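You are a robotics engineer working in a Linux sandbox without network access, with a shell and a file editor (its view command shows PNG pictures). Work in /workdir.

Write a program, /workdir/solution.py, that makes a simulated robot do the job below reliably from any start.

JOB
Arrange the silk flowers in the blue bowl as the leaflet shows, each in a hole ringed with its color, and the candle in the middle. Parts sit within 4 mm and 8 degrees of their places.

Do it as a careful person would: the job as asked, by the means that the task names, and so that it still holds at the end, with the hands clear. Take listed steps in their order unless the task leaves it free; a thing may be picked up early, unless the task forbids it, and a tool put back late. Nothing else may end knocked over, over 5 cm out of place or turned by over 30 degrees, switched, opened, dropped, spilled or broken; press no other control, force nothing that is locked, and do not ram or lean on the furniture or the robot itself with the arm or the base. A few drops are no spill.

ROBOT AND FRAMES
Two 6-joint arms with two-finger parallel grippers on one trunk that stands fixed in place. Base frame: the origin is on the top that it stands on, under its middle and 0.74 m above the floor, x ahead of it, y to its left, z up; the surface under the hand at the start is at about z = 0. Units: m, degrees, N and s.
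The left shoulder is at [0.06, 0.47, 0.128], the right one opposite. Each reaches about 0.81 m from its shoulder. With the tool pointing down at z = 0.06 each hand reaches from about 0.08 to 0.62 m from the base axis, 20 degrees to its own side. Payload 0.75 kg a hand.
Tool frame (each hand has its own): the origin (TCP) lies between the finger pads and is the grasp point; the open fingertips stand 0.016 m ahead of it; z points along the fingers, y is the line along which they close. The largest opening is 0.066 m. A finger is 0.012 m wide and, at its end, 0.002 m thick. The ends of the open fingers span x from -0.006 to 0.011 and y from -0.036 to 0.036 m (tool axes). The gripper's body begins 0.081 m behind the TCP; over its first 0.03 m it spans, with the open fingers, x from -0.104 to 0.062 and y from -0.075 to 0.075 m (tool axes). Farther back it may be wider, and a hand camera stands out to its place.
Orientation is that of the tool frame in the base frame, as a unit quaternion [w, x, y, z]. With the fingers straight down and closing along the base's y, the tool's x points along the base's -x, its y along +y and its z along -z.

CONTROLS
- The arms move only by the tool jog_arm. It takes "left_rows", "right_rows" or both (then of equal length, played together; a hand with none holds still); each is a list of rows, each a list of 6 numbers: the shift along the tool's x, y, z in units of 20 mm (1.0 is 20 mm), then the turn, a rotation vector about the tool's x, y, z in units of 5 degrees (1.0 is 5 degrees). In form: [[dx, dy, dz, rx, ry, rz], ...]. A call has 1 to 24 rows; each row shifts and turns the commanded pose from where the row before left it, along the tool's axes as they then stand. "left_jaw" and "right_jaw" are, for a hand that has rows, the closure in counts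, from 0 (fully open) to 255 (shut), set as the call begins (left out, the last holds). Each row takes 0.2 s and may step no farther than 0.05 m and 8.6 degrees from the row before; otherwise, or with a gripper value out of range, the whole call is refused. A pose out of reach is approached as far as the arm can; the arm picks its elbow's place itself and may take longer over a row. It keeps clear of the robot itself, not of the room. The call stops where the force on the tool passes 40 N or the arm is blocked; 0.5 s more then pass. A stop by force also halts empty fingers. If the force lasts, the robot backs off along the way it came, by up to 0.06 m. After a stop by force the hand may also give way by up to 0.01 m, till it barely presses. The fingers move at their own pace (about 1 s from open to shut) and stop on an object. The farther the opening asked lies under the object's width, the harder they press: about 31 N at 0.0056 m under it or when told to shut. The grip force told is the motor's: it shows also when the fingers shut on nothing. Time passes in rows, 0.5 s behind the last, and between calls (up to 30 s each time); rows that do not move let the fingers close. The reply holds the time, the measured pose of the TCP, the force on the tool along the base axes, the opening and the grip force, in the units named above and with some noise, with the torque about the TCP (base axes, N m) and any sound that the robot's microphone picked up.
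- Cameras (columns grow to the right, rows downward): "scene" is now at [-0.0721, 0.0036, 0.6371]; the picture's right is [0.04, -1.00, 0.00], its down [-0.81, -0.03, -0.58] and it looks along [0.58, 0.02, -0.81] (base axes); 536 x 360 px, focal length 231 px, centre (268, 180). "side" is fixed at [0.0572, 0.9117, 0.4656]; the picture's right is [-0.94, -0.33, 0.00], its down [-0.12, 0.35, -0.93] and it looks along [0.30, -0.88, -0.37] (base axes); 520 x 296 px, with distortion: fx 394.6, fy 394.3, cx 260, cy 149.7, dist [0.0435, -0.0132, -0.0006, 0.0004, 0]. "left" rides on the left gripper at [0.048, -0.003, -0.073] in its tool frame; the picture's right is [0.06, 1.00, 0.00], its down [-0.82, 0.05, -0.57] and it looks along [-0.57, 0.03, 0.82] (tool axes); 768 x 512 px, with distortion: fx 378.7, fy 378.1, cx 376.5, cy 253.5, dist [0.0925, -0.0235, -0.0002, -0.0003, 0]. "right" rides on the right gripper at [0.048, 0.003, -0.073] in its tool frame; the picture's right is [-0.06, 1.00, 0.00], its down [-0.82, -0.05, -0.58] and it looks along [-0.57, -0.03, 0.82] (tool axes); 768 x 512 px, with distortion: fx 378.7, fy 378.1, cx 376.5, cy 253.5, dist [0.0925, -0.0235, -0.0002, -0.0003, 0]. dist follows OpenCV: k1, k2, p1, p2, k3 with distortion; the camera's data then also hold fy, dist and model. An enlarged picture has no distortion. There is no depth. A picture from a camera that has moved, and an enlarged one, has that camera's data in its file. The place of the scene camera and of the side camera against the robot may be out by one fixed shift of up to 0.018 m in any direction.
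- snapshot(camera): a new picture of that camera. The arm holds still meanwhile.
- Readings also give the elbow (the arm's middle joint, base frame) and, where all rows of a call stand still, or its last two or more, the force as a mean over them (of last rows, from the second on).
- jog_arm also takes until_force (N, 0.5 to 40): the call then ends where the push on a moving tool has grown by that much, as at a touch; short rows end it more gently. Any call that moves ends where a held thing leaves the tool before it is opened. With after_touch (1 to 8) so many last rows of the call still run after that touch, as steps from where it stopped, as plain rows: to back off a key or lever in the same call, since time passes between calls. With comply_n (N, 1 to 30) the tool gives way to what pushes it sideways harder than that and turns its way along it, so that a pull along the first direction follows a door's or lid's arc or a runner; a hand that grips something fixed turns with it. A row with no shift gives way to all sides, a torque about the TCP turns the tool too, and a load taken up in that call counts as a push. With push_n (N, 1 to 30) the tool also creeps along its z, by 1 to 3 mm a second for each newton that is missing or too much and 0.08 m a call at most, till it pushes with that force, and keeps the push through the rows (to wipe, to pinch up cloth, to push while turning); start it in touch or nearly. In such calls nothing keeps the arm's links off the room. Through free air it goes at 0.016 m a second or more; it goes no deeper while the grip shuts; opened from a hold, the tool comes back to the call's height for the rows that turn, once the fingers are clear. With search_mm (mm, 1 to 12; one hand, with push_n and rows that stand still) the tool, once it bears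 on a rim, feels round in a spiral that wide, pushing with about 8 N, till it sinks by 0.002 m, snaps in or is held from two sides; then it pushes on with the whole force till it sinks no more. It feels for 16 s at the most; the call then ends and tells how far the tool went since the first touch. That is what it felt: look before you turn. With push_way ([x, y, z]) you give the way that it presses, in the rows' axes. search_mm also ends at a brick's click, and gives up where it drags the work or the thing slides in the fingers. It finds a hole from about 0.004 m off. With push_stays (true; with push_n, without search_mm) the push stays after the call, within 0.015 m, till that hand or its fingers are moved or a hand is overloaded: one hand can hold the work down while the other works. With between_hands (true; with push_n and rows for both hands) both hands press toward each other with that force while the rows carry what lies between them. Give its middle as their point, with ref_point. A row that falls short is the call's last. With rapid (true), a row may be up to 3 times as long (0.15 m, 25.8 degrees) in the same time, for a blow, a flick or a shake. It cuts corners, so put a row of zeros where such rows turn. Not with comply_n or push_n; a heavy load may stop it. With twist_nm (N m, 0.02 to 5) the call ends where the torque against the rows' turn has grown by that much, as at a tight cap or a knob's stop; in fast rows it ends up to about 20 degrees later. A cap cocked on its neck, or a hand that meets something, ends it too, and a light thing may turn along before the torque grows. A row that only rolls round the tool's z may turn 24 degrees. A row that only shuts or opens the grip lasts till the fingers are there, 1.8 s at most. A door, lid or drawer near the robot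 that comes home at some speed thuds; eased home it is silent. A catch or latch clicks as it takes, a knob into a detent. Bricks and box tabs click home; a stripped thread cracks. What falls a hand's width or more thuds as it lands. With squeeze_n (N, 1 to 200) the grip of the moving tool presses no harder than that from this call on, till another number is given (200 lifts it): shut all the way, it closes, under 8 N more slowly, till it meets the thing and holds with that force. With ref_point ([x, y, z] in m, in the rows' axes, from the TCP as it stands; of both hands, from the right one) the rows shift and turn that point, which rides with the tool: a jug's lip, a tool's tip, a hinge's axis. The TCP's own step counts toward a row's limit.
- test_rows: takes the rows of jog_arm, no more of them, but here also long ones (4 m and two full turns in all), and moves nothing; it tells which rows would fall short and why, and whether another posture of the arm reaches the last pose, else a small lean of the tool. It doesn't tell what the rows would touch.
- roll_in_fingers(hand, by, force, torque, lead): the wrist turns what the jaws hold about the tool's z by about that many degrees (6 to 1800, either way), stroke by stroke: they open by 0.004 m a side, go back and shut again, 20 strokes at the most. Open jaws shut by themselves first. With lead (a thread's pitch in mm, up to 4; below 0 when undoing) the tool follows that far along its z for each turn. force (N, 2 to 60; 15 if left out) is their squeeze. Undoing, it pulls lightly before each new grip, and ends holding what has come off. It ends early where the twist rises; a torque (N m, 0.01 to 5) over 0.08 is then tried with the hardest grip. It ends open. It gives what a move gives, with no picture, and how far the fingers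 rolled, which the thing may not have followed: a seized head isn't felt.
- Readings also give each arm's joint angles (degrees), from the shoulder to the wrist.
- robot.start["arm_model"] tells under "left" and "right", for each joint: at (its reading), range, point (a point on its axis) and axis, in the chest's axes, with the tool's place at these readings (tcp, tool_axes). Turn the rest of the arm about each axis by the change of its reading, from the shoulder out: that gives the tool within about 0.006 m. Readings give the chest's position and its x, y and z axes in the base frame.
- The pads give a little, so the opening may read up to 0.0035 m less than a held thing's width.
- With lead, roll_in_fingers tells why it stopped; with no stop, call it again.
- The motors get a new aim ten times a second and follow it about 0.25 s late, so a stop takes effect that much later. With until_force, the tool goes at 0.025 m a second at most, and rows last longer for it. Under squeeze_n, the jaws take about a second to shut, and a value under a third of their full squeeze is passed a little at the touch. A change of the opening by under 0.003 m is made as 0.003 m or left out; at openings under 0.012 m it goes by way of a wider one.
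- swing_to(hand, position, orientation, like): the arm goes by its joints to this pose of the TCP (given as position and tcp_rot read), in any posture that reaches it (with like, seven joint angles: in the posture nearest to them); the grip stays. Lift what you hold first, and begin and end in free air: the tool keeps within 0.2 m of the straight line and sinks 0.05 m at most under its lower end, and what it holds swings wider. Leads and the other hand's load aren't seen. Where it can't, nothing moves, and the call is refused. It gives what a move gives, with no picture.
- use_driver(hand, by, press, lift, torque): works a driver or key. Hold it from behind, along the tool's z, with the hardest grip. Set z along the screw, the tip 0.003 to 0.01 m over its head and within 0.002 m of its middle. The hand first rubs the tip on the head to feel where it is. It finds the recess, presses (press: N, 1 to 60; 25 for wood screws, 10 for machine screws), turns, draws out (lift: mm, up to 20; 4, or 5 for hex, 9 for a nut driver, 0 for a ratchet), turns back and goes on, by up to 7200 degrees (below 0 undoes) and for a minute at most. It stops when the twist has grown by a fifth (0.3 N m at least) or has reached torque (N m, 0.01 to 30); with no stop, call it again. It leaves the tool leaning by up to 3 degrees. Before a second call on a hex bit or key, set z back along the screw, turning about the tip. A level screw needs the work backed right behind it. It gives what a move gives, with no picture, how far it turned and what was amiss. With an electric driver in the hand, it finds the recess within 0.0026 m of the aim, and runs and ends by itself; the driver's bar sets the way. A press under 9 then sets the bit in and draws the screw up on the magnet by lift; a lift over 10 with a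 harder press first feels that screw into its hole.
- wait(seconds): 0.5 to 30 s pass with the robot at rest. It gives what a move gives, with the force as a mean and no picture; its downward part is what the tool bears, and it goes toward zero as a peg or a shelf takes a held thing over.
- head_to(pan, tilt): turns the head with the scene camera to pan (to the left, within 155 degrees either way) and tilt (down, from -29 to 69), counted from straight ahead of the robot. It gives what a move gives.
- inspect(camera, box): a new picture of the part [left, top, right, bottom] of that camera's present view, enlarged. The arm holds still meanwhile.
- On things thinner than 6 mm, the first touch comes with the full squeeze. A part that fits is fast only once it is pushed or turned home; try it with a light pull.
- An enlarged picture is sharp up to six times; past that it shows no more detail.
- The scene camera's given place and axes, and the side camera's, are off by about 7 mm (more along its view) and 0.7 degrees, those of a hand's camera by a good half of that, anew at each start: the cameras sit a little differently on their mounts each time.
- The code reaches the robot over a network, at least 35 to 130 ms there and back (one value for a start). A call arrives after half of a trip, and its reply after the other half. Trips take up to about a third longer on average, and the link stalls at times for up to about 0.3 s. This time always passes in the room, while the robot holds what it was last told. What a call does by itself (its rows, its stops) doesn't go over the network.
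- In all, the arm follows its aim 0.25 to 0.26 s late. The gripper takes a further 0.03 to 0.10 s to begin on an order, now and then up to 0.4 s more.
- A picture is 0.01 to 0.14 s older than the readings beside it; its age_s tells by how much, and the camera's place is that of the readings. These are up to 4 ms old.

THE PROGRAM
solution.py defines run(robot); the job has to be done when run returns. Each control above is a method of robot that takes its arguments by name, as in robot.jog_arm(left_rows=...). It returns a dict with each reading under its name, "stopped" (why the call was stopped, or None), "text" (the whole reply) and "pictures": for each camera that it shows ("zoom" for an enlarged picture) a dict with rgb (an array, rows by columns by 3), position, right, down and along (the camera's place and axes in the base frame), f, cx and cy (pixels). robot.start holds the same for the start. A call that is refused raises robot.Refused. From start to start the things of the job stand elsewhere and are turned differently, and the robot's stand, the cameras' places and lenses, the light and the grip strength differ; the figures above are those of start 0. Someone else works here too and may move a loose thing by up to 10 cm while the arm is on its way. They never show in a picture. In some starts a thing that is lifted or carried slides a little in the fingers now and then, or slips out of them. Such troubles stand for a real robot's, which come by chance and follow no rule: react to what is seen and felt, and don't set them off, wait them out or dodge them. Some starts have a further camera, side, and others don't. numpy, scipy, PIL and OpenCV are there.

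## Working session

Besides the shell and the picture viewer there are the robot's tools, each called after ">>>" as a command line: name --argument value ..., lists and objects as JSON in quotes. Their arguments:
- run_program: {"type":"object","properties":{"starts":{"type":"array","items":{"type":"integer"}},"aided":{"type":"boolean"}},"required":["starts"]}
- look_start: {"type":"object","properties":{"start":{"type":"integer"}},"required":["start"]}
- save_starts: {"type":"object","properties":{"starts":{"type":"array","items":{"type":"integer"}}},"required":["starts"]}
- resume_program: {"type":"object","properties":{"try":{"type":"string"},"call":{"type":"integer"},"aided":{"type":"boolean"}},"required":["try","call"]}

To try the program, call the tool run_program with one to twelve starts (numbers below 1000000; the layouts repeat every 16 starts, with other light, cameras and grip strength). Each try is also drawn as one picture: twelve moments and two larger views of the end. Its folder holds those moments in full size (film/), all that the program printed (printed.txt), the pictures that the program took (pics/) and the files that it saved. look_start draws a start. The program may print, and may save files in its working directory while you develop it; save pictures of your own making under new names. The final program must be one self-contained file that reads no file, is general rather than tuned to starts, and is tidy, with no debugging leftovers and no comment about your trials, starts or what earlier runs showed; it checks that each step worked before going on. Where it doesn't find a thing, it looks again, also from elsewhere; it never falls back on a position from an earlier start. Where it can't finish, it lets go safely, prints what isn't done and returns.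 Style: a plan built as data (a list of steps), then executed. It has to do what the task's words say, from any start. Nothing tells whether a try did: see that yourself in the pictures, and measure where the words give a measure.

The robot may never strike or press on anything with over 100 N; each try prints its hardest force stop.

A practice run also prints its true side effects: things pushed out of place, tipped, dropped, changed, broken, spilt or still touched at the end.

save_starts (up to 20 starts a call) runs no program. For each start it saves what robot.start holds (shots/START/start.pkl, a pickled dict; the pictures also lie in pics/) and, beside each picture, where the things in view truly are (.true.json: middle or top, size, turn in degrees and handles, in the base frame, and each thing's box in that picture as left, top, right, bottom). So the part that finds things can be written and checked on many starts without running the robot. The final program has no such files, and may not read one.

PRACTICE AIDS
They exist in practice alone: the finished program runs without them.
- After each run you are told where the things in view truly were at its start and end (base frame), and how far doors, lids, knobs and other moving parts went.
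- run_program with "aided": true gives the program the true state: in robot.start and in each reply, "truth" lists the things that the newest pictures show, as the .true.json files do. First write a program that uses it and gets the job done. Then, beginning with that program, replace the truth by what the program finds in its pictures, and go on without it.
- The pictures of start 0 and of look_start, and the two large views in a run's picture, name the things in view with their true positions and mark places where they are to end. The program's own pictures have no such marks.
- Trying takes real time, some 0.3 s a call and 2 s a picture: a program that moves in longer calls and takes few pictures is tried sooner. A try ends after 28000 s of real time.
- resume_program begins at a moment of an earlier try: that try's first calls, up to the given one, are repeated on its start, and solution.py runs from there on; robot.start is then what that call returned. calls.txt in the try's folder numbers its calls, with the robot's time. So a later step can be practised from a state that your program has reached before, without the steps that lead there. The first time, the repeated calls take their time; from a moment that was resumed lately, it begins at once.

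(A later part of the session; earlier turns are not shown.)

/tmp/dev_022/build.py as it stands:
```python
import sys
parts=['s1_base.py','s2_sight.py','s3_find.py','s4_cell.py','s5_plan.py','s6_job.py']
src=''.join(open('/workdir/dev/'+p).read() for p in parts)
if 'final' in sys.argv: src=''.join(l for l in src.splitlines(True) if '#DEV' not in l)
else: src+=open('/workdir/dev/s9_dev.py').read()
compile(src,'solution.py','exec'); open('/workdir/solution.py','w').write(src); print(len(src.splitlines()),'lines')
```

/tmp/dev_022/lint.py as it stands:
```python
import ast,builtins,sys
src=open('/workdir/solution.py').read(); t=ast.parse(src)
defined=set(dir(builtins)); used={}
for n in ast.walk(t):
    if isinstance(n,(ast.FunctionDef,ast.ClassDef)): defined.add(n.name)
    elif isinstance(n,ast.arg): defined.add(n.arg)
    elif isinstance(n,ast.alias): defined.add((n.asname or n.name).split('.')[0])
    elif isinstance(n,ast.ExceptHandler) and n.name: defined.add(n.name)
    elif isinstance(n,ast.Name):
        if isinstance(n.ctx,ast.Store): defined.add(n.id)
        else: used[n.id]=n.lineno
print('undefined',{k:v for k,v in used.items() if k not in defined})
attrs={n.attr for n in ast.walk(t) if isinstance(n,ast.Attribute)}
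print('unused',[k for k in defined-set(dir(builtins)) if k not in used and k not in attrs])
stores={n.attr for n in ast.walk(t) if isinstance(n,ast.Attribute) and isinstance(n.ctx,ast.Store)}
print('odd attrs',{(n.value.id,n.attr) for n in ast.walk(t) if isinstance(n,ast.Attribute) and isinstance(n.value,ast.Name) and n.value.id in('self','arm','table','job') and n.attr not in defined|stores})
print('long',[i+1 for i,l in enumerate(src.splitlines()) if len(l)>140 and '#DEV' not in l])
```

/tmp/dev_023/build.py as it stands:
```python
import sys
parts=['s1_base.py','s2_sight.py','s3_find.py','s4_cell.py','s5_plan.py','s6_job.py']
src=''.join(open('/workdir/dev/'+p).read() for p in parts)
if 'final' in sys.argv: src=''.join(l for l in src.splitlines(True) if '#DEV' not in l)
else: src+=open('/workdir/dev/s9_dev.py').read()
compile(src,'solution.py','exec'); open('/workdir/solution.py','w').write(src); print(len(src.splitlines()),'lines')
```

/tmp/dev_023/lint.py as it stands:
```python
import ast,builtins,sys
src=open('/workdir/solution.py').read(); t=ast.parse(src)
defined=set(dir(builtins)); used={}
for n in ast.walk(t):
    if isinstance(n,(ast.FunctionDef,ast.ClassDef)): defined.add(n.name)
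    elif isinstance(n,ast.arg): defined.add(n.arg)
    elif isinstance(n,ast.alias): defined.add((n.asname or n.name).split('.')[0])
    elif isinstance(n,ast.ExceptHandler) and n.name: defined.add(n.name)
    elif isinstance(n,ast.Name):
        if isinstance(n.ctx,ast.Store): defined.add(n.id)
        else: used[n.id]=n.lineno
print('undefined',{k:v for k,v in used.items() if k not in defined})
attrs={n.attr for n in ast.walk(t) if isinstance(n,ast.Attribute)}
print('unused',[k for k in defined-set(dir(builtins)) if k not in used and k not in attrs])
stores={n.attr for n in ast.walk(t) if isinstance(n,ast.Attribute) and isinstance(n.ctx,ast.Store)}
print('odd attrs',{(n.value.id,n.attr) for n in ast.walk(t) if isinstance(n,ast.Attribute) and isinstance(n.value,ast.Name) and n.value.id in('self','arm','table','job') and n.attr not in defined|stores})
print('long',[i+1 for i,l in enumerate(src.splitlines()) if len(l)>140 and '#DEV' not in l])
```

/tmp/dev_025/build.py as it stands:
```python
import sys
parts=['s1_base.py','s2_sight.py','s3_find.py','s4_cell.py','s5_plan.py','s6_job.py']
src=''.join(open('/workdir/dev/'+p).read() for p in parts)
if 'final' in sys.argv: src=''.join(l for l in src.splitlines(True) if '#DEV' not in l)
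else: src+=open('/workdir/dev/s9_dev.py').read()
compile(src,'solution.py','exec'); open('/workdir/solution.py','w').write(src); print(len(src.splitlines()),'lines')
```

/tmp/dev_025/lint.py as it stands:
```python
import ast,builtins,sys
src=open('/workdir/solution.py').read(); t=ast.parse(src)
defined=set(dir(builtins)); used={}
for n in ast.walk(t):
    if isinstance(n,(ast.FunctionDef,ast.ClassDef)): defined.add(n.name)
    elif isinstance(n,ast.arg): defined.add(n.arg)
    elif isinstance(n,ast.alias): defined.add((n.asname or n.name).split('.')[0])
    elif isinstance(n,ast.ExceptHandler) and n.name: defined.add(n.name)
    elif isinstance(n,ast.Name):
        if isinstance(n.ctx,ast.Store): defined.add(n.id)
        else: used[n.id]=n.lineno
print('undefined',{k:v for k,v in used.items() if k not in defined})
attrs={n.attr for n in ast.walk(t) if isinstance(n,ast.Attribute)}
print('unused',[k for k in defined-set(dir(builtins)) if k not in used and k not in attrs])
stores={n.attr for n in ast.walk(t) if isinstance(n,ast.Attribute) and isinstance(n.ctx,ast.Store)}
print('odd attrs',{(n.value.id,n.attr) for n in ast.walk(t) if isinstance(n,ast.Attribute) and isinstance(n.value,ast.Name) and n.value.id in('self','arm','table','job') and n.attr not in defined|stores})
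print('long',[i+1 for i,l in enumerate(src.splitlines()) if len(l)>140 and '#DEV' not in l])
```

```bash
cd /workdir/dev; python build.py final; python lint.py; cp ../solution.py /tmp/final_054.py; rm -rf /tmp/dev_054; mkdir /tmp/dev_054; cp s?_*.py /tmp/dev_054/; wc -l ../solution.py; grep -n -i -E "DEV|log\(|truth|open\(|pickle|start [0-9]|trial|debug|imwrite" ../solution.py; sed -n 1,420p ../solution.py
```

```text
2181 lines
undefined {}
unused ['run', '_']
odd attrs set()
long []
2181 ../solution.py
648:    red, green, blue = np.moveaxis(np.log(cv2.GaussianBlur(rgb.astype(np.float32), (0, 0), 0.7) + 6), -1, 0)
796:    redness = np.log(rgb[..., 0] / rgb[..., 1])
932:        trials = best + RNG.normal(size=(count, len(spread))) @ scatter.T
933:        trials[0] = best
934:        elite = trials[np.argsort(score(trials))[-count // 8:]]
"""Builds the silk flower centerpiece: frog into the bowl, nine flowers into the frog, then the candle.

The arms and cameras are first calibrated on the frog's coloured rings.  Every flower is then found
in the pictures, taken by its head, measured in the hand and pushed into its hole along the hole's axis.
"""
from contextlib import suppress
from copy import copy
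from dataclasses import dataclass, field, replace
from functools import cached_property
from itertools import product

import cv2
import numpy as np
from scipy.ndimage import maximum_filter
from scipy.optimize import least_squares, linear_sum_assignment
from scipy.sparse.csgraph import dijkstra
from scipy.spatial.transform import Rotation

cv2.setNumThreads(1)
UP = np.array([0.0, 0.0, 1.0])
FAR = 3.0
TABLE_LOW, TABLE_HIGH = np.array([-0.04, -0.66]), np.array([0.76, 0.68])
RNG = np.random.default_rng(0)


class Setback(Exception):
    """A step went wrong in a way that a new look and a new try may mend."""


# ---------------------------------------------------------------- the parts

@dataclass(frozen=True)
class Kind:
    """A stick-shaped part. Lengths run along its axis from the end that goes into the frog."""
    name: str
    length: float
    stem_radius: float
    bare: float          # the stem has no leaves up to here
    head: float          # middle of the head, where the part is held
    head_radius: float
    head_half: float     # half of the head's length
    grip_width: float    # opening that is read when the head is held
    lying_slope: float   # rise of the axis, in degrees, when the part lies on the table
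    stem_colour: str
    head_colour: str


MUM = Kind("white chrysanthemum", 0.119, 0.00325, 0.045, 0.102, 0.022, 0.015, 0.036, 12, "green", "white")
ROSE = Kind("red rose", 0.120, 0.00325, 0.045, 0.103, 0.020, 0.016, 0.032, 11, "green", "red")
TULIP = Kind("yellow tulip", 0.179, 0.00325, 0.092, 0.158, 0.016, 0.021, 0.023, 5, "green", "yellow")
CANDLE = Kind("candle", 0.190, 0.0095, 0.165, 0.165, 0.008, 0.020, 0.013, 0, "ivory", "ivory")
KINDS = (MUM, ROSE, TULIP, CANDLE)

FROG_RADIUS, FROG_HEIGHT, CUP_RADIUS, CUP_HEIGHT = 0.0555, 0.030, 0.0145, 0.024
RING_INNER, RING_OUTER = 0.0065, 0.0092
BOWL_RADIUS, BOWL_HEIGHT, BOWL_FLOOR = 0.083, 0.071, 0.047
SEATED_HEIGHT = BOWL_FLOOR + FROG_HEIGHT
HOLDER_LENGTHS, HOLDER_WIDTH, HOLDER_HEIGHT, HOLDER_PITCH = (0.204, 0.272), 0.064, 0.035, 0.068
LEAFLET_WIDTH, LEAFLET_HEIGHT, LEAFLET_LEAN = 0.42, 0.29, np.radians(24)


@dataclass(frozen=True)
class Hole:
    """A hole of the frog, in the frame of the frog's top."""
    kind: Kind
    bearing: float
    radius: float
    lean: float
    height: float = 0.0
    depth: float = 0.028

    def frame(self):
        """Frame at the mouth, with z pointing out of the hole."""
        turn = rot_z(np.radians(self.bearing))
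        return pose(turn @ rot_y(np.radians(self.lean)), turn @ [self.radius, 0, self.height])


RINGED_HOLES = [Hole(kind, first + 120 * k, radius, lean)
                for kind, first, radius, lean in ((MUM, 0, 0.0445, 24), (ROSE, 60, 0.0445, 24), (TULIP, 30, 0.025, 12))
                for k in range(3)]
HOLES = RINGED_HOLES + [Hole(CANDLE, 0, 0, 0, CUP_HEIGHT, 0.026)]


# ---------------------------------------------------------------- geometry (all of it works on stacks, too)

def rot_about(angle, i, j):
    angle = np.asarray(angle, float)
    out = np.zeros(angle.shape + (3, 3))
    out[..., 3 - i - j, 3 - i - j] = 1
    out[..., i, i] = out[..., j, j] = np.cos(angle)
    out[..., j, i] = np.sin(angle)
    out[..., i, j] = -out[..., j, i]
    return out


def rot_x(angle):
    return rot_about(angle, 1, 2)


def rot_y(angle):
    return rot_about(angle, 2, 0)


def rot_z(angle):
    return rot_about(angle, 0, 1)


def pose(rotation=np.eye(3), position=(0.0, 0.0, 0.0)):
    rotation, position = np.asarray(rotation, float), np.asarray(position, float)
    out = np.zeros(np.broadcast_shapes(rotation.shape[:-2], position.shape[:-1]) + (4, 4))
    out[..., :3, :3], out[..., :3, 3], out[..., 3, 3] = rotation, position, 1
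    return out


def shift(x=0.0, y=0.0, z=0.0):
    return pose(position=np.stack(np.broadcast_arrays(x, y, z), -1))


def nudge(six):
    """Pose made of a shift and a rotation vector."""
    return pose(cv2.Rodrigues(np.array(six[3:], float))[0], six[:3])


def inverse(frame):
    back = np.swapaxes(frame[..., :3, :3], -1, -2)
    return pose(back, -(back @ frame[..., :3, 3:])[..., 0])


def apply(frame, points):
    return np.asarray(points, float) @ np.swapaxes(frame[..., :3, :3], -1, -2) + frame[..., None, :3, 3]


def norm(vectors):
    return np.sqrt(np.sum(np.square(vectors), -1))


def unit(vectors):
    return np.asarray(vectors, float) / (norm(vectors)[..., None] + 1e-12)


def angle_between(a, b):
    return np.degrees(np.arccos(np.clip(np.sum(unit(a) * unit(b), -1), -1, 1)))


def direction(bearing, rise=0.0):
    bearing, rise = np.broadcast_arrays(bearing, rise)
    return np.stack([np.cos(rise) * np.cos(bearing), np.cos(rise) * np.sin(bearing), np.sin(rise)], -1)


def frame_along(position, z, x_hint=(0.01, 0.003, 1.0)):
    """Frame with the given z axis whose x axis is as near as can be to the hint."""
    z = unit(z)
    x = unit(x_hint - z * np.sum(z * x_hint, -1)[..., None])
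    return pose(np.stack([x, np.cross(z, x), np.broadcast_to(z, x.shape)], -1), position)


def grid(*axes):
    """All combinations of the values on the axes, as one flat array for each axis."""
    return [a.ravel() for a in np.meshgrid(*axes, indexing="ij")]


def corners(middle, half):
    return np.asarray(middle) + np.stack(grid(*[(-1, 1)] * 3), -1) * half


def circle(middle, radius):
    return middle + direction(np.arange(8) * np.pi / 4) * radius


# ---------------------------------------------------------------- solids and the model of the table

class Cylinder:
    def __init__(self, a, b, radius):
        a, b = np.asarray(a, float), np.asarray(b, float)
        self.middle, self.axis, self.half, self.radius = (a + b) / 2, unit(b - a), norm(b - a) / 2, radius
        self.reach = np.hypot(self.half, radius)

    def distance(self, points):
        offset = points - self.middle
        along = offset @ self.axis
        out = np.sqrt(np.maximum(np.einsum("ij,ij->i", offset, offset) - along * along, 0)) - self.radius
        over = np.abs(along) - self.half
        return np.minimum(np.maximum(out, over), 0) + np.hypot(np.maximum(out, 0), np.maximum(over, 0))

    def span(self, eye, rays):
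        """Distances along the unit rays at which they go in and come out."""
        start = eye - self.middle
        along, way = start @ self.axis, rays @ self.axis + 1e-9
        a, b = 1 - way * way + 1e-8, np.sum(rays * start, -1) - along * way
        root = np.sqrt(np.maximum(b * b - a * (norm(start) ** 2 - along * along - self.radius ** 2), 0))
        cap = self.half / np.abs(way)
        return np.maximum((-b - root) / a, -along / way - cap), np.minimum((-b + root) / a, -along / way + cap)


class Box:
    def __init__(self, frame, size):
        self.frame, self.half = frame, np.asarray(size) / 2
        self.middle, self.reach = frame[:3, 3], norm(self.half)

    def distance(self, points):
        out = np.abs((points - self.middle) @ self.frame[:3, :3]) - self.half
        return np.minimum(out.max(-1), 0) + norm(np.maximum(out, 0))

    def span(self, eye, rays):
        """Distances along the unit rays at which they go in and come out."""
        start, way = (eye - self.middle) @ self.frame[:3, :3], rays @ self.frame[:3, :3] + 1e-9
        side = self.half / np.abs(way)
        return (-start / way - side).max(-1), (-start / way + side).min(-1)


def upright(position, low, high, radius):
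    return Cylinder([position[0], position[1], low], [position[0], position[1], high], radius)


def gaps(points, solids, limit=0.1):
    """Distance of each point from the nearest solid, up to the limit."""
    flat = points.reshape(-1, 3)
    out, square = np.full(len(flat), limit), np.einsum("ij,ij->i", flat, flat)
    for solid in solids:
        near = np.flatnonzero(square - 2 * flat @ solid.middle < (solid.reach + limit) ** 2 - solid.middle @ solid.middle)
        if len(near):
            out[near] = np.minimum(out[near], solid.distance(flat[near]))
    return out.reshape(points.shape[:-1])


def ranges(eye, rays, solids):
    """How far each unit ray gets before it meets one of the solids."""
    out = np.full(rays.shape[:-1], FAR)
    for solid in solids:
        near, far = solid.span(eye, rays)
        out = np.where((near < far) & (far > 0), np.minimum(out, near), out)
    return out


@dataclass(eq=False)
class Stick:
    """A flower or the candle: its lower end and the direction from there to its head."""
    kind: Kind
    tip: np.ndarray
    axis: np.ndarray
    score: float = 0.0
    fit: np.ndarray = None    # how well its stem, its lower end and its head fit the pictures (0 to 1)

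    def at(self, along):
        return self.tip + np.multiply.outer(along, self.axis)

    @property
    def head(self):
        return self.at(self.kind.head)

    def frame(self):
        return frame_along(self.tip, self.axis)

    def moved(self, frame):
        return replace(self, tip=apply(frame, [self.tip])[0], axis=frame[:3, :3] @ self.axis)

    def solids(self):
        kind = self.kind
        neck = self.at(kind.head - kind.head_half)
        return [Cylinder(self.tip, neck, kind.stem_radius), Cylinder(neck, self.at(kind.length), kind.head_radius)]

    def balls(self, count=9):
        """Rows of x, y, z and radius: so many for the stem and one for the head."""
        kind = self.kind
        along = np.linspace(kind.stem_radius, kind.head - kind.head_half, count)
        return np.vstack([np.c_[self.at(along), np.full(count, kind.stem_radius)], np.r_[self.head, kind.head_radius]])


def frog_solids(frog):
    top, axis = frog[:3, 3], frog[:3, 2]
    return [Cylinder(top - axis * FROG_HEIGHT, top, FROG_RADIUS), Cylinder(top, top + axis * CUP_HEIGHT, CUP_RADIUS)]


def seated(hole, frog):
    """The part of that hole as it stands when it is home."""
    mouth = frog @ hole.frame()
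    return Stick(hole.kind, mouth[:3, 3] - mouth[:3, 2] * hole.depth, mouth[:3, 2])


@dataclass
class Table:
    """What is known of the things on the table."""
    bowl: np.ndarray = None      # x and y of its middle
    frog: np.ndarray = None      # frame of its top
    leaflet: np.ndarray = None   # frame at the middle of its lower edge, x pointing behind it
    holders: list = field(default_factory=list)
    loose: list = field(default_factory=list)
    filled: list = field(default_factory=list)
    tried: set = field(default_factory=set)    # holes into which a part has been pushed, with or without success

    def bowl_solids(self):
        if self.bowl is None:
            return []
        return [upright(self.bowl, 0.045, BOWL_HEIGHT, BOWL_RADIUS), upright(self.bowl, 0, 0.045, 0.062)]

    def leaflet_solids(self):
        if self.leaflet is None:
            return []
        panel = self.leaflet @ pose(rot_y(LEAFLET_LEAN)) @ shift(0.02, 0, LEAFLET_HEIGHT / 2)
        return [Box(panel, (0.04, LEAFLET_WIDTH, LEAFLET_HEIGHT)),
                Box(self.leaflet @ shift(0.14, 0, 0.07), (0.14, LEAFLET_WIDTH, 0.14))]

    @property
    def frog_seated(self):
        return (self.frog is not None and abs(self.frog[2, 3] - SEATED_HEIGHT) < 0.01
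                and angle_between(self.frog[:3, 2], UP) < 3.5 and norm(self.frog[:2, 3] - self.bowl) < 0.01)

    def placed(self):
        return [seated(hole, self.frog) for hole in self.filled]

    def empty(self, kind):
        return [hole for hole in HOLES if hole.kind is kind and hole not in self.filled]

    def fixed_solids(self):
        return self.holders + self.leaflet_solids() + self.bowl_solids() + ([] if self.frog is None else frog_solids(self.frog))

    def loose_solids(self, without=None):
        return [solid for stick in self.loose if stick is not without for solid in stick.solids()]

    def built_solids(self):
        return self.fixed_solids() + [solid for stick in self.placed() for solid in stick.solids()]

    def solids(self):
        return self.built_solids() + self.loose_solids()


# ---------------------------------------------------------------- the arms

UPPER_ARM, UPPER_BEND, FOREARM, HAND = np.hypot(0.3, 0.06), np.arctan2(0.06, 0.3), 0.3, 0.1997
JOINT_LOW = np.radians([-60, -60, 28, -168, 14, -168])     # inside the real ranges and off the singular postures
JOINT_HIGH = np.radians([150, 66, 170, 168, 120, 168])
JOINT_COST = np.array([1.0, 1.0, 0.8, 0.4, 0.4, 0.3])
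PARKED = np.radians([0, -35, 85, 0, 100, 0])
FULL_OPENING = 0.066
EMPTY = 0.002    # fingers that are shut further than this hold nothing
STILL = [0.0] * 6
FAST, BRISK, CAREFUL, SLOW, CREEP = 0.045, 0.015, 0.01, 0.006, 0.003    # the tool's way in one row
SLACK = np.radians([0.28, 0.62, 0.1, 0.1, 0.1, 0.2])     # friction makes a joint trail its command by at least this
RUN_UP = np.radians([1.2, 1.8, 1.6, 2.0, 1.6, 1.8])
PAD = np.array([0.002, 0.0, 0.003])    # where a held thing's axis should pass, in the tool frame

# Balls that cover a finger (x, y beyond the pad, z, radius) and the rest of the hand (x, y, z, radius).
FINGER_BALLS = np.array([(x, y, z, r) for xs, y, z, r in (
    ((0.000, 0.006), 0.001, 0.014, 0.002), ((-0.002, 0.006), 0.003, 0.007, 0.003),
    ((-0.004, 0.007), 0.0045, 0.0, 0.004), ((-0.007, 0.007), 0.0075, -0.01, 0.006),
    ((-0.009, 0.009), 0.011, -0.022, 0.008), ((-0.012, 0.010), 0.015, -0.036, 0.011),
    ((-0.017, 0.017), 0.016, -0.051, 0.013), ((-0.009, 0.009), 0.016, -0.068, 0.013)) for x in xs])
BRACKET_BALLS = np.array([(-0.088, -0.008, -0.116, 0.023), (-0.088, 0.008, -0.116, 0.023), (-0.055, 0, -0.125, 0.024)])
BODY_BALLS = np.array([(x, y, -0.089, 0.018) for x in (-0.014, 0.01) for y in np.linspace(-0.065, 0.065, 6)]
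                      + [(0.05, 0, -0.081, 0.015), (-0.01, 0, -0.12, 0.034), (-0.01, 0, -0.16, 0.038)])
ROBOT_SOLIDS = [Cylinder([0.02, 0, 0], [-0.06, 0, 0.3], 0.032), upright((0.02, 0), 0, 0.025, 0.052)] + [
    solid for y in (-0.47, 0.47) for solid in (upright((0.06, y), 0, 0.02, 0.11), upright((0.06, y), 0, 0.15, 0.075),
                                               Box(shift(-0.07, y, 0.04), (0.14, 0.12, 0.08)))]
KEEP_OUT = [Cylinder([-0.06, 0, 0.3], [-0.13, 0, 0.7], 0.07)] + [upright((0.06, y), 0, 0.095, 0.112) for y in (-0.47, 0.47)]
ROOM_LOW, ROOM_HIGH = np.array([-0.2, -0.76]), np.array([0.8, 0.78])


def hand_balls(opening, load=None):
    finger = FINGER_BALLS + [0, opening / 2, 0, 0]
    return np.vstack([BRACKET_BALLS, BODY_BALLS, finger, finger * [1, -1, 1, 1]] + ([] if load is None else [load]))


def finger_solids(tool, opening):
    return [Box(tool @ shift(0.001, side * (opening + thick) / 2, (back + front) / 2), (wide, thick + 0.004, front - back))
            for side in (-1, 1) for back, front, wide, thick in
            ((0.003, 0.019, 0.024, 0.007), (-0.012, 0.003, 0.032, 0.014), (-0.07, -0.012, 0.05, 0.026))]


def hand_solids(tool, opening):
    return finger_solids(tool, opening) + [Box(tool @ shift(x, 0, z), size) for x, z, size in (
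        (-0.002, -0.09, (0.05, 0.165, 0.04)), (-0.008, -0.16, (0.072, 0.072, 0.14)), (-0.07, -0.118, (0.08, 0.062, 0.048)),
        (0.045, -0.09, (0.04, 0.035, 0.05)))]


class Kinematics:
    def __init__(self, name):
        self.name = name
        self.sign = -1.0 if name == "left" else 1.0
        self.base = shift(0.06, -0.47 * self.sign, 0.128)    # frame at the shoulder

    @property
    def shoulder(self):
        return self.base[:3, 3]

    def chain(self, q):
        """Tool pose, elbow and wrist."""
        waist = self.base[:3, :3] @ rot_z(self.sign * q[..., 0])
        elbow = self.shoulder + (waist @ rot_y(q[..., 1] + UPPER_BEND))[..., 2] * UPPER_ARM
        forearm = waist @ rot_y(q[..., 1] + q[..., 2])
        wrist = elbow + forearm[..., 2] * FOREARM
        tool = forearm @ rot_z(self.sign * q[..., 3]) @ rot_y(q[..., 4]) @ rot_z(self.sign * q[..., 5])
        return pose(tool, wrist + tool[..., 2] * HAND), elbow, wrist

    def forward(self, q):
        return self.chain(q)[0]

    def backward(self, tool):
        """Joint angles with the elbow up and the wrist bent down. Out of reach, the elbow comes out straight."""
        tool = inverse(self.base) @ tool
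        wrist = tool[..., :3, 3] - tool[..., :3, 2] * HAND
        waist = np.arctan2(wrist[..., 1], wrist[..., 0])
        bend = np.arccos(np.clip((norm(wrist) ** 2 - UPPER_ARM ** 2 - FOREARM ** 2) / (2 * UPPER_ARM * FOREARM), -1, 1))
        upper = (np.arctan2(norm(wrist[..., :2]), wrist[..., 2])
                 - np.arctan2(FOREARM * np.sin(bend), UPPER_ARM + FOREARM * np.cos(bend)))
        rest = np.swapaxes(rot_z(waist) @ rot_y(upper + bend), -1, -2) @ tool[..., :3, :3]
        return np.stack([self.sign * waist, upper - UPPER_BEND, bend + UPPER_BEND,
                         self.sign * np.arctan2(rest[..., 1, 2], rest[..., 0, 2]),
                         np.arccos(np.clip(rest[..., 2, 2], -1, 1)),
                         self.sign * np.arctan2(rest[..., 2, 1], -rest[..., 2, 0])], -1)

    def balls(self, q, hand):
        """Middles and radii of the balls that cover the hand and the arm."""
        tool, elbow, wrist = self.chain(q)
        links = [elbow + (wrist - elbow) * t for t in np.linspace(0, 1, 7)] + [(elbow * 3 + self.shoulder) / 4]
        return (np.concatenate([apply(tool, hand[:, :3]), np.stack(links, -2)], -2),
                np.r_[hand[:, 3], 0.055, np.full(6, 0.038), 0.05])

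    def solids(self, q, opening):
        tool, elbow, wrist = self.chain(q)
        return [Cylinder(self.shoulder, elbow, 0.06), Cylinder(elbow, wrist, 0.045), *hand_solids(tool, opening)]
```

View /workdir/runs/054_start208/film.png

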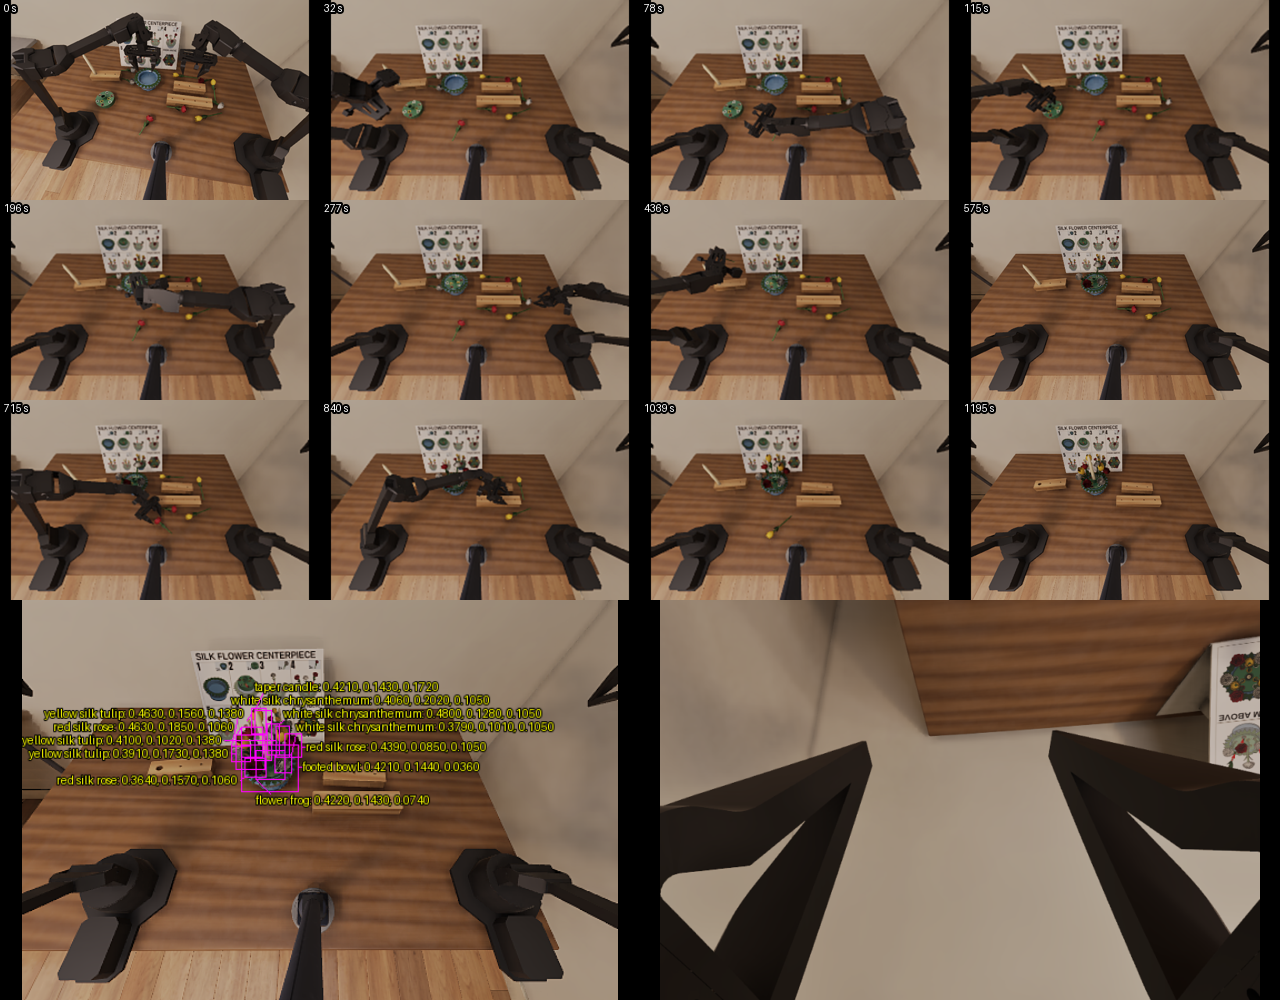

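```bash
cd /workdir/dev; sed -n 420,900p ../solution.py
```

```text
        return [Cylinder(self.shoulder, elbow, 0.06), Cylinder(elbow, wrist, 0.045), *hand_solids(tool, opening)]

    def clearance(self, q, hand, solids, tip_weight=1):
        """Least gap between the arm in these postures and the solids, the room and the arm itself.

        The gap between the fingertips and the table counts tip_weight times.
        """
        middles, radii = self.balls(q, hand)
        gap = np.minimum(gaps(middles, solids), np.minimum(ROOM_HIGH - middles[..., :2], middles[..., :2] - ROOM_LOW).min(-1))
        gap = np.minimum(gap - radii, (middles[..., 2] - radii) * np.where(radii < 0.007, tip_weight, 1))
        wrist, elbow = middles[..., -2:-1, :], middles[..., -8:-7, :]
        bracket = middles[..., :len(BRACKET_BALLS), :]
        forearm = segment_distance(bracket, elbow, wrist) - BRACKET_BALLS[:, 3] - 0.01
        upper_arm = segment_distance(middles[..., :len(hand), :], self.shoulder, elbow) - hand[:, 3] - 0.045
        return np.minimum(gap.min(-1), np.minimum(forearm.min(-1), upper_arm.min(-1)))


def segment_distance(points, a, b):
    along = np.clip(np.sum((points - a) * (b - a), -1) / np.sum((b - a) ** 2, -1), 0, 1)
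    return norm(points - a - along[..., None] * (b - a))


def joint_room(q):
    """How far, in degrees, a posture is from its nearest joint limit."""
    return np.degrees(np.minimum(q - JOINT_LOW, JOINT_HIGH - q).min(-1))


def stroke_room(q):
    """The same for strokes (postures along the last but one axis); none if a joint would wrap round on the way."""
    return np.where(np.abs(np.diff(q, axis=-2)).max((-1, -2)) < 0.8, joint_room(q).min(-1), -1.0)


def effort(a, b):
    return norm((a - b) * JOINT_COST)


def find_path(arm, start, goal, hand, solids, margin):
    """Postures from start to goal between which straight joint moves keep the margin, or None."""
    ends = np.array([start, goal])
    room = np.minimum(arm.clearance(ends, hand, solids) - 0.002, margin)

    def free(a, b):
        q = np.linspace(a, b, int(effort(a, b) / 0.025) + 2)
        needed = np.minimum(margin, np.minimum(room[0] + 0.04 * effort(q, start), room[1] + 0.04 * effort(q, goal)))
        return np.all(arm.clearance(q, hand, solids) >= needed)

    if free(start, goal):
        return [goal]
    tools = arm.forward(ends)
    ways_out = [step for d in (0.05, 0.1, 0.17) for step in (shift(z=d) @ tools, tools @ shift(z=-d))]
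    for count in (25, 60):
        aside = [shift(*RNG.normal((0, 0, 0.07), 0.05)) @ tools for _ in range(count // 3)]
        between = start + (goal - start) * RNG.uniform(0, 1, (count, 1))
        between += RNG.normal([0, -0.3, -0.1, 0, 0, 0], [0.2, 0.25, 0.3, 0.3, 0.3, 0.3], (count, 6))
        nodes = np.vstack([*arm.backward(np.array(ways_out + aside)), ends - [0, 0.4, 0, 0, 0, 0], between, PARKED])
        nodes = np.clip(nodes, JOINT_LOW, JOINT_HIGH)
        nodes = np.vstack([ends, nodes[arm.clearance(nodes, hand, solids) > margin]])
        cost = effort(nodes[:, None], nodes) + 0.15
        checked = set()
        for _ in range(8 * count):
            before = dijkstra(cost, indices=1, return_predecessors=True)[1]
            if before[0] < 0:
                break
            path = [0]
            while path[-1] != 1:
                path.append(before[path[-1]])
            for edge in zip(path, path[1:]):
                if edge not in checked and not free(*nodes[list(edge)]):
                    cost[edge] = cost[edge[::-1]] = 0
                    break
                checked.add(edge)
            else:
                return list(nodes[path[1:]])
    return None


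class Arm(Kinematics):
    """Drives one arm. Its base and its postures are the calibrated ones; readings and commands go by the nominal arm."""

    def __init__(self, robot, name):
        super().__init__(name)
        self.robot, self.nominal = robot, Kinematics(name)
        self.offset = np.zeros(6)    # true minus read joint angles
        self.heading = np.zeros(6)   # which way each joint went last
        self.lag = np.zeros(6)       # how far the joints trail beyond their slack, from sag and friction
        self.jaw = None
        self.load = None             # balls that cover what the hand holds
        self.astray = True           # the pose that the robot aims at is only roughly known
        self.take(robot.start)
        self.command = self.read_pose

    def take(self, reply):
        w, x, y, z = reply[self.name + "_tcp_rot"]
        self.read_pose = pose(Rotation.from_quat([x, y, z, w]).as_matrix(), reply[self.name + "_position"])
        self.joints = list(reply[self.name + "_joint angles"])
        self.opening = reply[self.name + "_gripper_width"]
        self.force = np.array(reply[self.name + "_force"])

    def true_posture(self, read_pose):
        return self.nominal.backward(read_pose) + self.offset

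    @property
    def q(self):
        return self.true_posture(self.read_pose)

    @property
    def tool(self):
        return self.forward(self.q)

    def hand(self):
        return hand_balls(self.opening, self.load)

    def take_bearings(self):
        """Commands the present pose outright, so that the rows that follow start from a known one."""
        here = self.read_pose
        x, y, z, w = Rotation.from_matrix(here[:3, :3]).as_quat().tolist()
        with suppress(self.robot.Refused):
            self.take(self.robot.swing_to(hand=self.name, position=here[:3, 3].tolist(), orientation=[w, x, y, z], like=self.joints))
            self.command, self.heading, self.lag, self.astray = here, np.zeros(6), np.zeros(6), False

    def row_to(self, target):
        step = inverse(self.command) @ target
        self.command = target
        return np.r_[step[:3, 3] / 0.02, Rotation.from_matrix(step[:3, :3]).as_rotvec(degrees=True) / 5].tolist()

    def send(self, rows, **options):
        """Plays the rows; tells why they were stopped, if they were."""
        for first in range(0, len(rows), 24):
            reply = self.robot.jog_arm(**{self.name + "_rows": rows[first:first + 24]}, **options)
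            self.take(reply)
            self.astray |= "out of reach" in reply["text"]
            if reply["stopped"]:
                self.command, self.heading, self.lag, self.jaw = self.read_pose, np.zeros(6), np.zeros(6), None
                return reply["stopped"]
        return None

    def rows_through(self, postures, step, rests=0):
        """Rows for straight joint moves through the postures, in which the tool goes at most one step.

        Where a joint turns back, a row of its own first takes up the slack.
        """
        rows, last, forward = [], self.nominal.backward(self.command), self.nominal.forward
        for q in postures:
            q = q - self.offset + self.lag
            way = q + SLACK * self.heading - last
            heading = np.where(np.abs(way) > SLACK, np.sign(way), self.heading)
            if np.any(heading[:2] != self.heading[:2]) and step < FAST:
                last = last + SLACK * (heading - self.heading)
                rows.append(self.row_to(forward(last)))
            self.heading, q = heading, q + SLACK * heading
            tools = forward(np.linspace(last, q, 13))
            moves = inverse(tools[:-1]) @ tools[1:]
            turn = np.degrees(Rotation.from_matrix(moves[:, :3, :3]).magnitude().max())
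            count = int(12 * max(norm(moves[:, :3, 3]).max() / step, turn / min(8.0, step * 300))) + 1
            rows += [self.row_to(tool) for tool in forward(np.linspace(last, q, count + 1)[1:])] + [STILL] * rests
            last = q
        return rows

    def play(self, rows):
        stopped = self.send(rows + [STILL])
        if stopped:
            raise Setback(f"the {self.name} arm was stopped on its way ({stopped})")

    def move(self, postures, step, rests=0):
        self.play(self.rows_through(postures, step, rests))

    def learn(self, wanted, gain=1.0):
        """Adds what the arm fell short of the wanted posture to all further commands."""
        self.lag = np.clip(self.lag + gain * (wanted - self.q), -0.09, 0.09)

    def approach(self, start, goal, onward, solids):
        """Goes from start to goal in ever shorter moves, each of which makes up for what the last fell short.

        Where there is room, every joint takes a run-up longer than its friction's dead band, the way that it has to go onward.
        """
        longest = goal - np.sign(onward - goal) * np.maximum(np.abs(goal - start), RUN_UP)
        run_ups = np.linspace(longest, start, 5)
        room = self.clearance(run_ups, self.hand(), solids)
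        run_up, borne = run_ups[np.argmax(room >= min(room[-1], 0.006))], self.force[2]
        for gains in ((1.0, 0.7, 0.5), (0.6, 0.5, 0.4), (0.6, 0.5, 0.4)):
            rows = self.rows_through([run_up], BRISK, rests=1)
            for left, gain in zip((0.3, 0.14, 0.0), gains):
                wanted = goal + left * (run_up - goal)
                self.play(rows + self.rows_through([wanted], SLOW))
                if self.force[2] - borne > 12:
                    raise Setback(f"something is in the way of the {self.name} hand")
                self.learn(wanted, gain)
                rows = []
            if norm((self.tool - self.forward(goal))[:3, 3]) < 0.0035:
                return
        raise Setback(f"the {self.name} hand does not get to where it should")

    def advance(self, tool, way, distances, firmness):
        """Shifts the tool from that pose down along the way, by each distance in turn, and steers against drift.

        It has met something where it hardly gets on, and the millimetres that it trails by and the newtons
        that bear it up add up to the firmness. Tells how far it got, and whether it met something.
        """
        def reached():
            return (self.tool - tool)[:3, 3] @ way

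        borne = self.force[2]
        for distance in distances:
            before, wanted = reached(), self.backward(shift(*way * distance) @ tool)
            self.move([wanted], CREEP)
            trail, push = distance - reached(), self.force[2] - borne
            if (trail > reached() - before or push > 10) and 1000 * trail + push > firmness:
                return reached(), True
            self.learn(wanted, 0.5 if push < 3 else 0.0)
        return reached(), False

    def grip(self, opening):
        """Moves the fingers; tells why they were stopped, if they were."""
        jaw = int(np.clip(round(255 * (1 - opening / FULL_OPENING)), 0, 255))
        if jaw == self.jaw:
            return None
        self.jaw = jaw
        return self.send([STILL] * 6, **{self.name + "_jaw": jaw})


# ---------------------------------------------------------------- cameras and their calibration

def given_frame(picture):
    return pose(np.array([picture["right"], picture["down"], picture["along"]]).T, picture["position"])


def tones(rgb):
    """Red over green, green over blue and brightness, all as logarithms."""
    red, green, blue = np.moveaxis(np.log(cv2.GaussianBlur(rgb.astype(np.float32), (0, 0), 0.7) + 6), -1, 0)
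    return np.stack([red - green, green - blue, (red + green + blue) / 3], -1)


def table_tone(rgb):
    tone = tones(rgb)
    return np.median(tone[np.all((tone > (0.22, 0.2, 3.7)) & (tone < (0.65, 0.6, 5.2)), -1)], 0)


def ramp(values, none, full):
    return np.clip((values - none) / (full - none), 0, 1)


# Each colour is the least of its conditions on the tones, which are counted from those of the table's wood.
COLOURS = {
    "green": lambda a, b, light: (ramp(a, -0.22, -0.48), ramp(b - a, 0.2, 0.5)),
    "red": lambda a, b, light: (ramp(a - b, 0.45, 0.8),),
    "yellow": lambda a, b, light: (ramp(b, 0.28, 0.42), ramp(a, -0.42, -0.3), ramp(light, -0.9, -0.5)),
    "white": lambda a, b, light: (ramp(a + b + 0.2 * np.clip(light, -1, 0), -0.3, -0.5), ramp(a + b, -1.06, -0.86),
                                  ramp(abs(b - a), 0.22, 0.12), ramp(light, -1.6, -1.1)),
    "paper": lambda a, b, light: (ramp(abs(a + b + 0.68), 0.38, 0.18), ramp(abs(b - a), 0.2, 0.1), ramp(light, -0.9, -0.5)),
    "ivory": lambda a, b, light: (ramp(abs(a + 0.3), 0.18, 0.1), ramp(b, 0.15, 0.05), ramp(b, -0.33, -0.27), ramp(light, 0, 0.3)),
    "pine": lambda a, b, light: (ramp(b - a + light / 4, 0.07, 0.14), ramp(a, -0.28, -0.22), ramp(abs(b - 0.04), 0.2, 0.14)),
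    "blue": lambda a, b, light: (ramp(a + b, -0.85, -1.05),),
    "light": lambda a, b, light: (light,),
}
KEPT_MAPS = 4    # to save memory, a view keeps only the colour maps that it used last

# How far out things may be: the head camera's mount (shift and turn); a hand camera's mount, its arm's base and its joints.
HEAD_SPREAD = np.full(6, 0.011)
HAND_SPREAD = np.repeat([0.003, 0.006, 0.004, 0.01, 0.03, 0.03], 3)


class Camera:
    def __init__(self, robot, name, arm=None):
        self.robot, self.name, self.arm = robot, name, arm
        self.error = pose()    # true mount against the given one
        picture = robot.start["pictures"][name]
        self.mount = inverse(arm.read_pose) @ given_frame(picture) if arm else None
        self.half_field = 0.44 * np.array(picture["rgb"].shape[1::-1]) / picture["f"]
        self.table_tone = table_tone(picture["rgb"])

    def correct(self, errors):
        """Takes on the errors that the calibration assumes, in the order of their spreads."""
        self.error = nudge(errors[:6])
        if self.arm:
            self.arm.base, self.arm.offset = self.arm.nominal.base @ nudge(errors[6:12]), errors[12:]

    def locate(self, given):
        """True frames of the camera for the frames that the robot gave."""
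        if self.arm:
            given = self.arm.forward(self.arm.true_posture(given @ inverse(self.mount))) @ self.mount
        return given @ self.error

    def snapshot(self, blockers):
        return View(self, self.robot.snapshot(camera=self.name)["pictures"][self.name], blockers)

    def enlarge(self, whole, points, blockers):
        """Enlarged picture of that part of the whole view in which the points lie."""
        pixels = whole.project(points)[0]
        half = whole.size / 2 * np.clip((np.ptp(pixels, axis=0) / whole.size).max(), 1 / 6, 1)
        middle = np.clip((pixels.max(0) + pixels.min(0)) / 2, half, whole.size - half)
        box = np.r_[middle - half, middle + half].round(1).tolist()
        return View(self, self.robot.inspect(camera=self.name, box=box)["pictures"]["zoom"], blockers)


class View:
    """A picture, the place that it was taken from and the solids that block parts of it."""

    def __init__(self, camera, picture, blockers):
        self.camera, self.rgb, self.given, self.blockers = camera, picture["rgb"], given_frame(picture), blockers
        self.size = np.array(self.rgb.shape[1::-1])
        self.focal = np.array([picture["f"], picture.get("fy", picture["f"])])
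        self.centre = np.array([picture["cx"], picture["cy"]]) - 0.5
        self.bend = picture.get("dist", (0.0, 0.0))[:2]
        self.frame = camera.locate(self.given)
        self.maps = {}

    @property
    def eye(self):
        return self.frame[:3, 3]

    def seen_from(self, frame):
        """The same view with the camera's place counted in that frame."""
        view = copy(self)
        view.free_depth, view.frame = self.free_depth, inverse(frame) @ self.frame
        return view

    def stretch(self, flat):
        square = flat[..., :1] ** 2 + flat[..., 1:] ** 2
        return 1 + square * (self.bend[0] + square * self.bend[1])

    def project(self, points):
        """Pixels and depths of the points."""
        local = (points - self.eye) @ self.frame[:3, :3]
        flat = np.clip(local[..., :2] / np.maximum(local[..., 2:], 1e-4), -1.5, 1.5)
        return flat * self.stretch(flat) * self.focal + self.centre, local[..., 2]

    def sample(self, points, *images):
        """Depths of the points, then the values of each image at them (zero outside it)."""
        pixels, depths = self.project(points)
        rows = np.resize(pixels.astype(np.float32), (depths.size // 1024 + 1, 1024, 2))
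        values = [cv2.remap(image, rows, None, cv2.INTER_LINEAR).reshape((-1,) + image.shape[2:]) for image in images]
        return depths, *[v[:depths.size].reshape(depths.shape + v.shape[1:]) for v in values]

    @cached_property
    def free_depth(self):
        """How deep the camera sees at each pixel."""
        columns, rows = np.meshgrid(*[np.arange(1.5, n, 4) for n in self.size])
        bent = (np.stack([columns, rows], -1) - self.centre) / self.focal
        flat = bent / self.stretch(bent / self.stretch(bent))
        rays = unit(np.dstack([flat, np.ones(rows.shape)]))
        depth = ranges(self.eye, rays @ self.frame[:3, :3].T, self.blockers) * rays[..., 2]
        return cv2.resize(depth.astype(np.float32), self.size, interpolation=cv2.INTER_NEAREST)

    def colour_map(self, name, spot):
        """How much of the colour each pixel shows; with a spot size, how much more there is round it than further off."""
        image = self.maps.pop((name, spot), None)
        if image is None:
            image = np.min(COLOURS[name](*np.moveaxis(tones(self.rgb) - self.camera.table_tone, -1, 0)), 0)
            if spot:
                blur = spot * self.focal[0] * 0.85 / self.eye[2]
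                image = cv2.GaussianBlur(image, (0, 0), blur) - cv2.blur(image, (int(9 * blur) | 1,) * 2)
        self.maps[name, spot] = image
        if len(self.maps) > KEPT_MAPS:
            del self.maps[next(iter(self.maps))]
        return image

    def colour(self, name, points, spot=0.0):
        """The colour's map at the points, and whether each is in sight."""
        depths, values, free = self.sample(points, self.colour_map(name, spot), self.free_depth)
        return values, (depths > 0.02) & (depths < free + 0.004)


def plane(frame, half, step):
    """Square raster in the frame's x-y plane, rows along y."""
    line = np.arange(-round(half / step), round(half / step) + 1) * step
    x, y = np.meshgrid(line, line)
    return apply(frame, np.stack([x, y, 0 * x], -1))


RING_PLACES = np.array([hole.frame()[:3, 3] for hole in RINGED_HOLES])
RING_REDNESS = np.array([{MUM: -1, ROSE: 1, TULIP: 0}[hole.kind] for hole in RINGED_HOLES])


def ring_maps(view, frame, half, step):
    """How much each place on the frame's plane looks like the middle of a ring, and how red that ring is."""
    rgb = view.sample(plane(frame, half + 0.011, step), view.rgb.astype(np.float32))[1] + 15
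    redness = np.log(rgb[..., 0] / rgb[..., 1])
    radius = norm(plane(pose(), 0.011, step))
    ring = (np.clip((radius - RING_INNER) / step + 0.5, 0, 1) * np.clip((RING_OUTER - radius) / step + 0.5, 0, 1)).astype(np.float32)
    mask = ((radius > 0.004) & (radius < 0.0108)).astype(np.float32)
    match = np.nan_to_num(cv2.matchTemplate(redness, ring, cv2.TM_CCOEFF_NORMED, mask=mask), posinf=0, neginf=0)
    return np.where(np.abs(match) > 1, 0, match), cv2.matchTemplate(redness, ring / ring.sum(), cv2.TM_CCORR)


def match_rings(view, frog, reach, turn):
    """Score and places of the ring pattern that fits best within that reach and turn (degrees) of the frog."""
    step, spare = 0.001, 50
    match, redness = ring_maps(view, frog, reach + spare * step, step)
    match = cv2.dilate(match, np.ones((3, 3)))
    maps = {sign: match + 0.2 * sign * np.clip(redness, 0, 0.8) * (match > 0.4) for sign in (-1, 0, 1)}
    size, best = len(match) - 2 * spare, (-np.inf, None)
    for angle, scale in zip(*grid(np.radians(np.arange(-turn, turn + 1, 2)), (0.94, 0.97, 1.0, 1.03, 1.06))):
        places = RING_PLACES @ rot_z(angle).T * scale
        cells = np.round(places[:, :2] / step).astype(int) + spare
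        total = sum(maps[sign][y:y + size, x:x + size] for (x, y), sign in zip(cells, RING_REDNESS))
        row, column = np.unravel_index(total.argmax(), total.shape)
        if total[row, column] > best[0]:
            best = total[row, column], apply(frog, places + (np.array([column, row, size // 2]) - size // 2) * step)
    return best


@dataclass(eq=False)
class Sighting:
    """The rings that a view shows: their numbers and the rays to them in the camera's frame."""
    view: View
    rings: np.ndarray
    rays: np.ndarray

    def misses(self, frog):
        local = apply(inverse(self.view.frame) @ frog, RING_PLACES[self.rings])
        return (local - self.rays * local[:, 2:])[:, :2].ravel()

    def miss(self, frog):
        return np.sqrt(np.mean(self.misses(frog) ** 2))


def sight_rings(view, frog, reach, turn):
    step, rings, rays = 0.00025, [], []
    for number, place in enumerate(match_rings(view, frog, reach, turn)[1]):
        frame = pose(frog[:3, :3], place)
        match = ring_maps(view, frame, 0.003, step)[0]
        row, column = np.unravel_index(match.argmax(), match.shape)
        if match.max() > 0.6 and 0 < min(row, column) and max(row, column) < len(match) - 1:
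            peak = [at + (a - c) / (2 * (a - 2 * b + c) - 1e-9) for at, (a, b, c) in
                    ((column, match[row, column - 1:column + 2]), (row, match[row - 1:row + 2, column]))]
            local = apply(inverse(view.frame) @ frame, [np.r_[np.array(peak) - len(match) // 2, 0] * step])[0]
            rings.append(number)
            rays.append(local / local[2])
    return Sighting(view, np.array(rings, int), np.reshape(rays, (-1, 3)))


def search_rings(view, frog):
    """The best sighting of the rings in a view whose camera may point several degrees aside."""
    best = None
    for x, y in sorted(product(np.radians([0, 3, -3, 6, -6, 9, -9]), repeat=2), key=norm):
        aside = copy(view)
        aside.frame = view.frame @ pose(rot_x(x) @ rot_y(y))
        sighting = sight_rings(aside, frog, 0.025, 10)
        if best is None or len(sighting.rings) > len(best.rings):
            best = sighting
        if len(best.rings) >= 6:
            break
    return best


RING_NOISE = 0.0003
FLAT_SPREAD = np.array([0.05, 0.05, 0.0005, 0.002, 0.002, 0.5])    # how well a frog that stands on something is known


def fit_frog(sightings, frog, spread=FLAT_SPREAD):
    """Frame of the frog that fits the sightings, and the number of rings that agree with it."""
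    def misses(x):
        return np.concatenate([s.misses(frog @ nudge(x * spread)) for s in sightings]) / RING_NOISE

    x = least_squares(lambda x: np.r_[misses(x), x], np.zeros(6), loss="soft_l1").x
    return frog @ nudge(x * spread), int(np.sum(norm(misses(x).reshape(-1, 2)) < 4))


def levelled(frame, height):
    return pose(rot_z(np.arctan2(frame[1, 0], frame[0, 0])), [frame[0, 3], frame[1, 3], height])


@dataclass
class Stand:
    """The frog standing level at one place, and the sightings of it there."""
    height: float
    frog: np.ndarray
    sightings: list


def calibrate(cameras, stands):
    """Fits the arms, the camera mounts and the frog's frames to all sightings, leaving out any that disagrees."""
    spreads = [HAND_SPREAD if camera.arm else HEAD_SPREAD for camera in cameras] + [FLAT_SPREAD] * len(stands)
    spread, cuts = np.concatenate(spreads), np.cumsum([len(part) for part in spreads])[:-1]
    seen = [[(stand, s) for stand in stands for s in stand.sightings if s.view.camera is camera] for camera in cameras]
    guesses = [levelled(stand.frog, stand.height) for stand in stands]

    def assume(x):
        """Sets everything up with these errors, and tells by how much the sightings then miss the rings."""
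        errors, misses = np.split(x * spread, cuts), []
        for stand, guess, error in zip(stands, guesses, errors[len(cameras):]):
```

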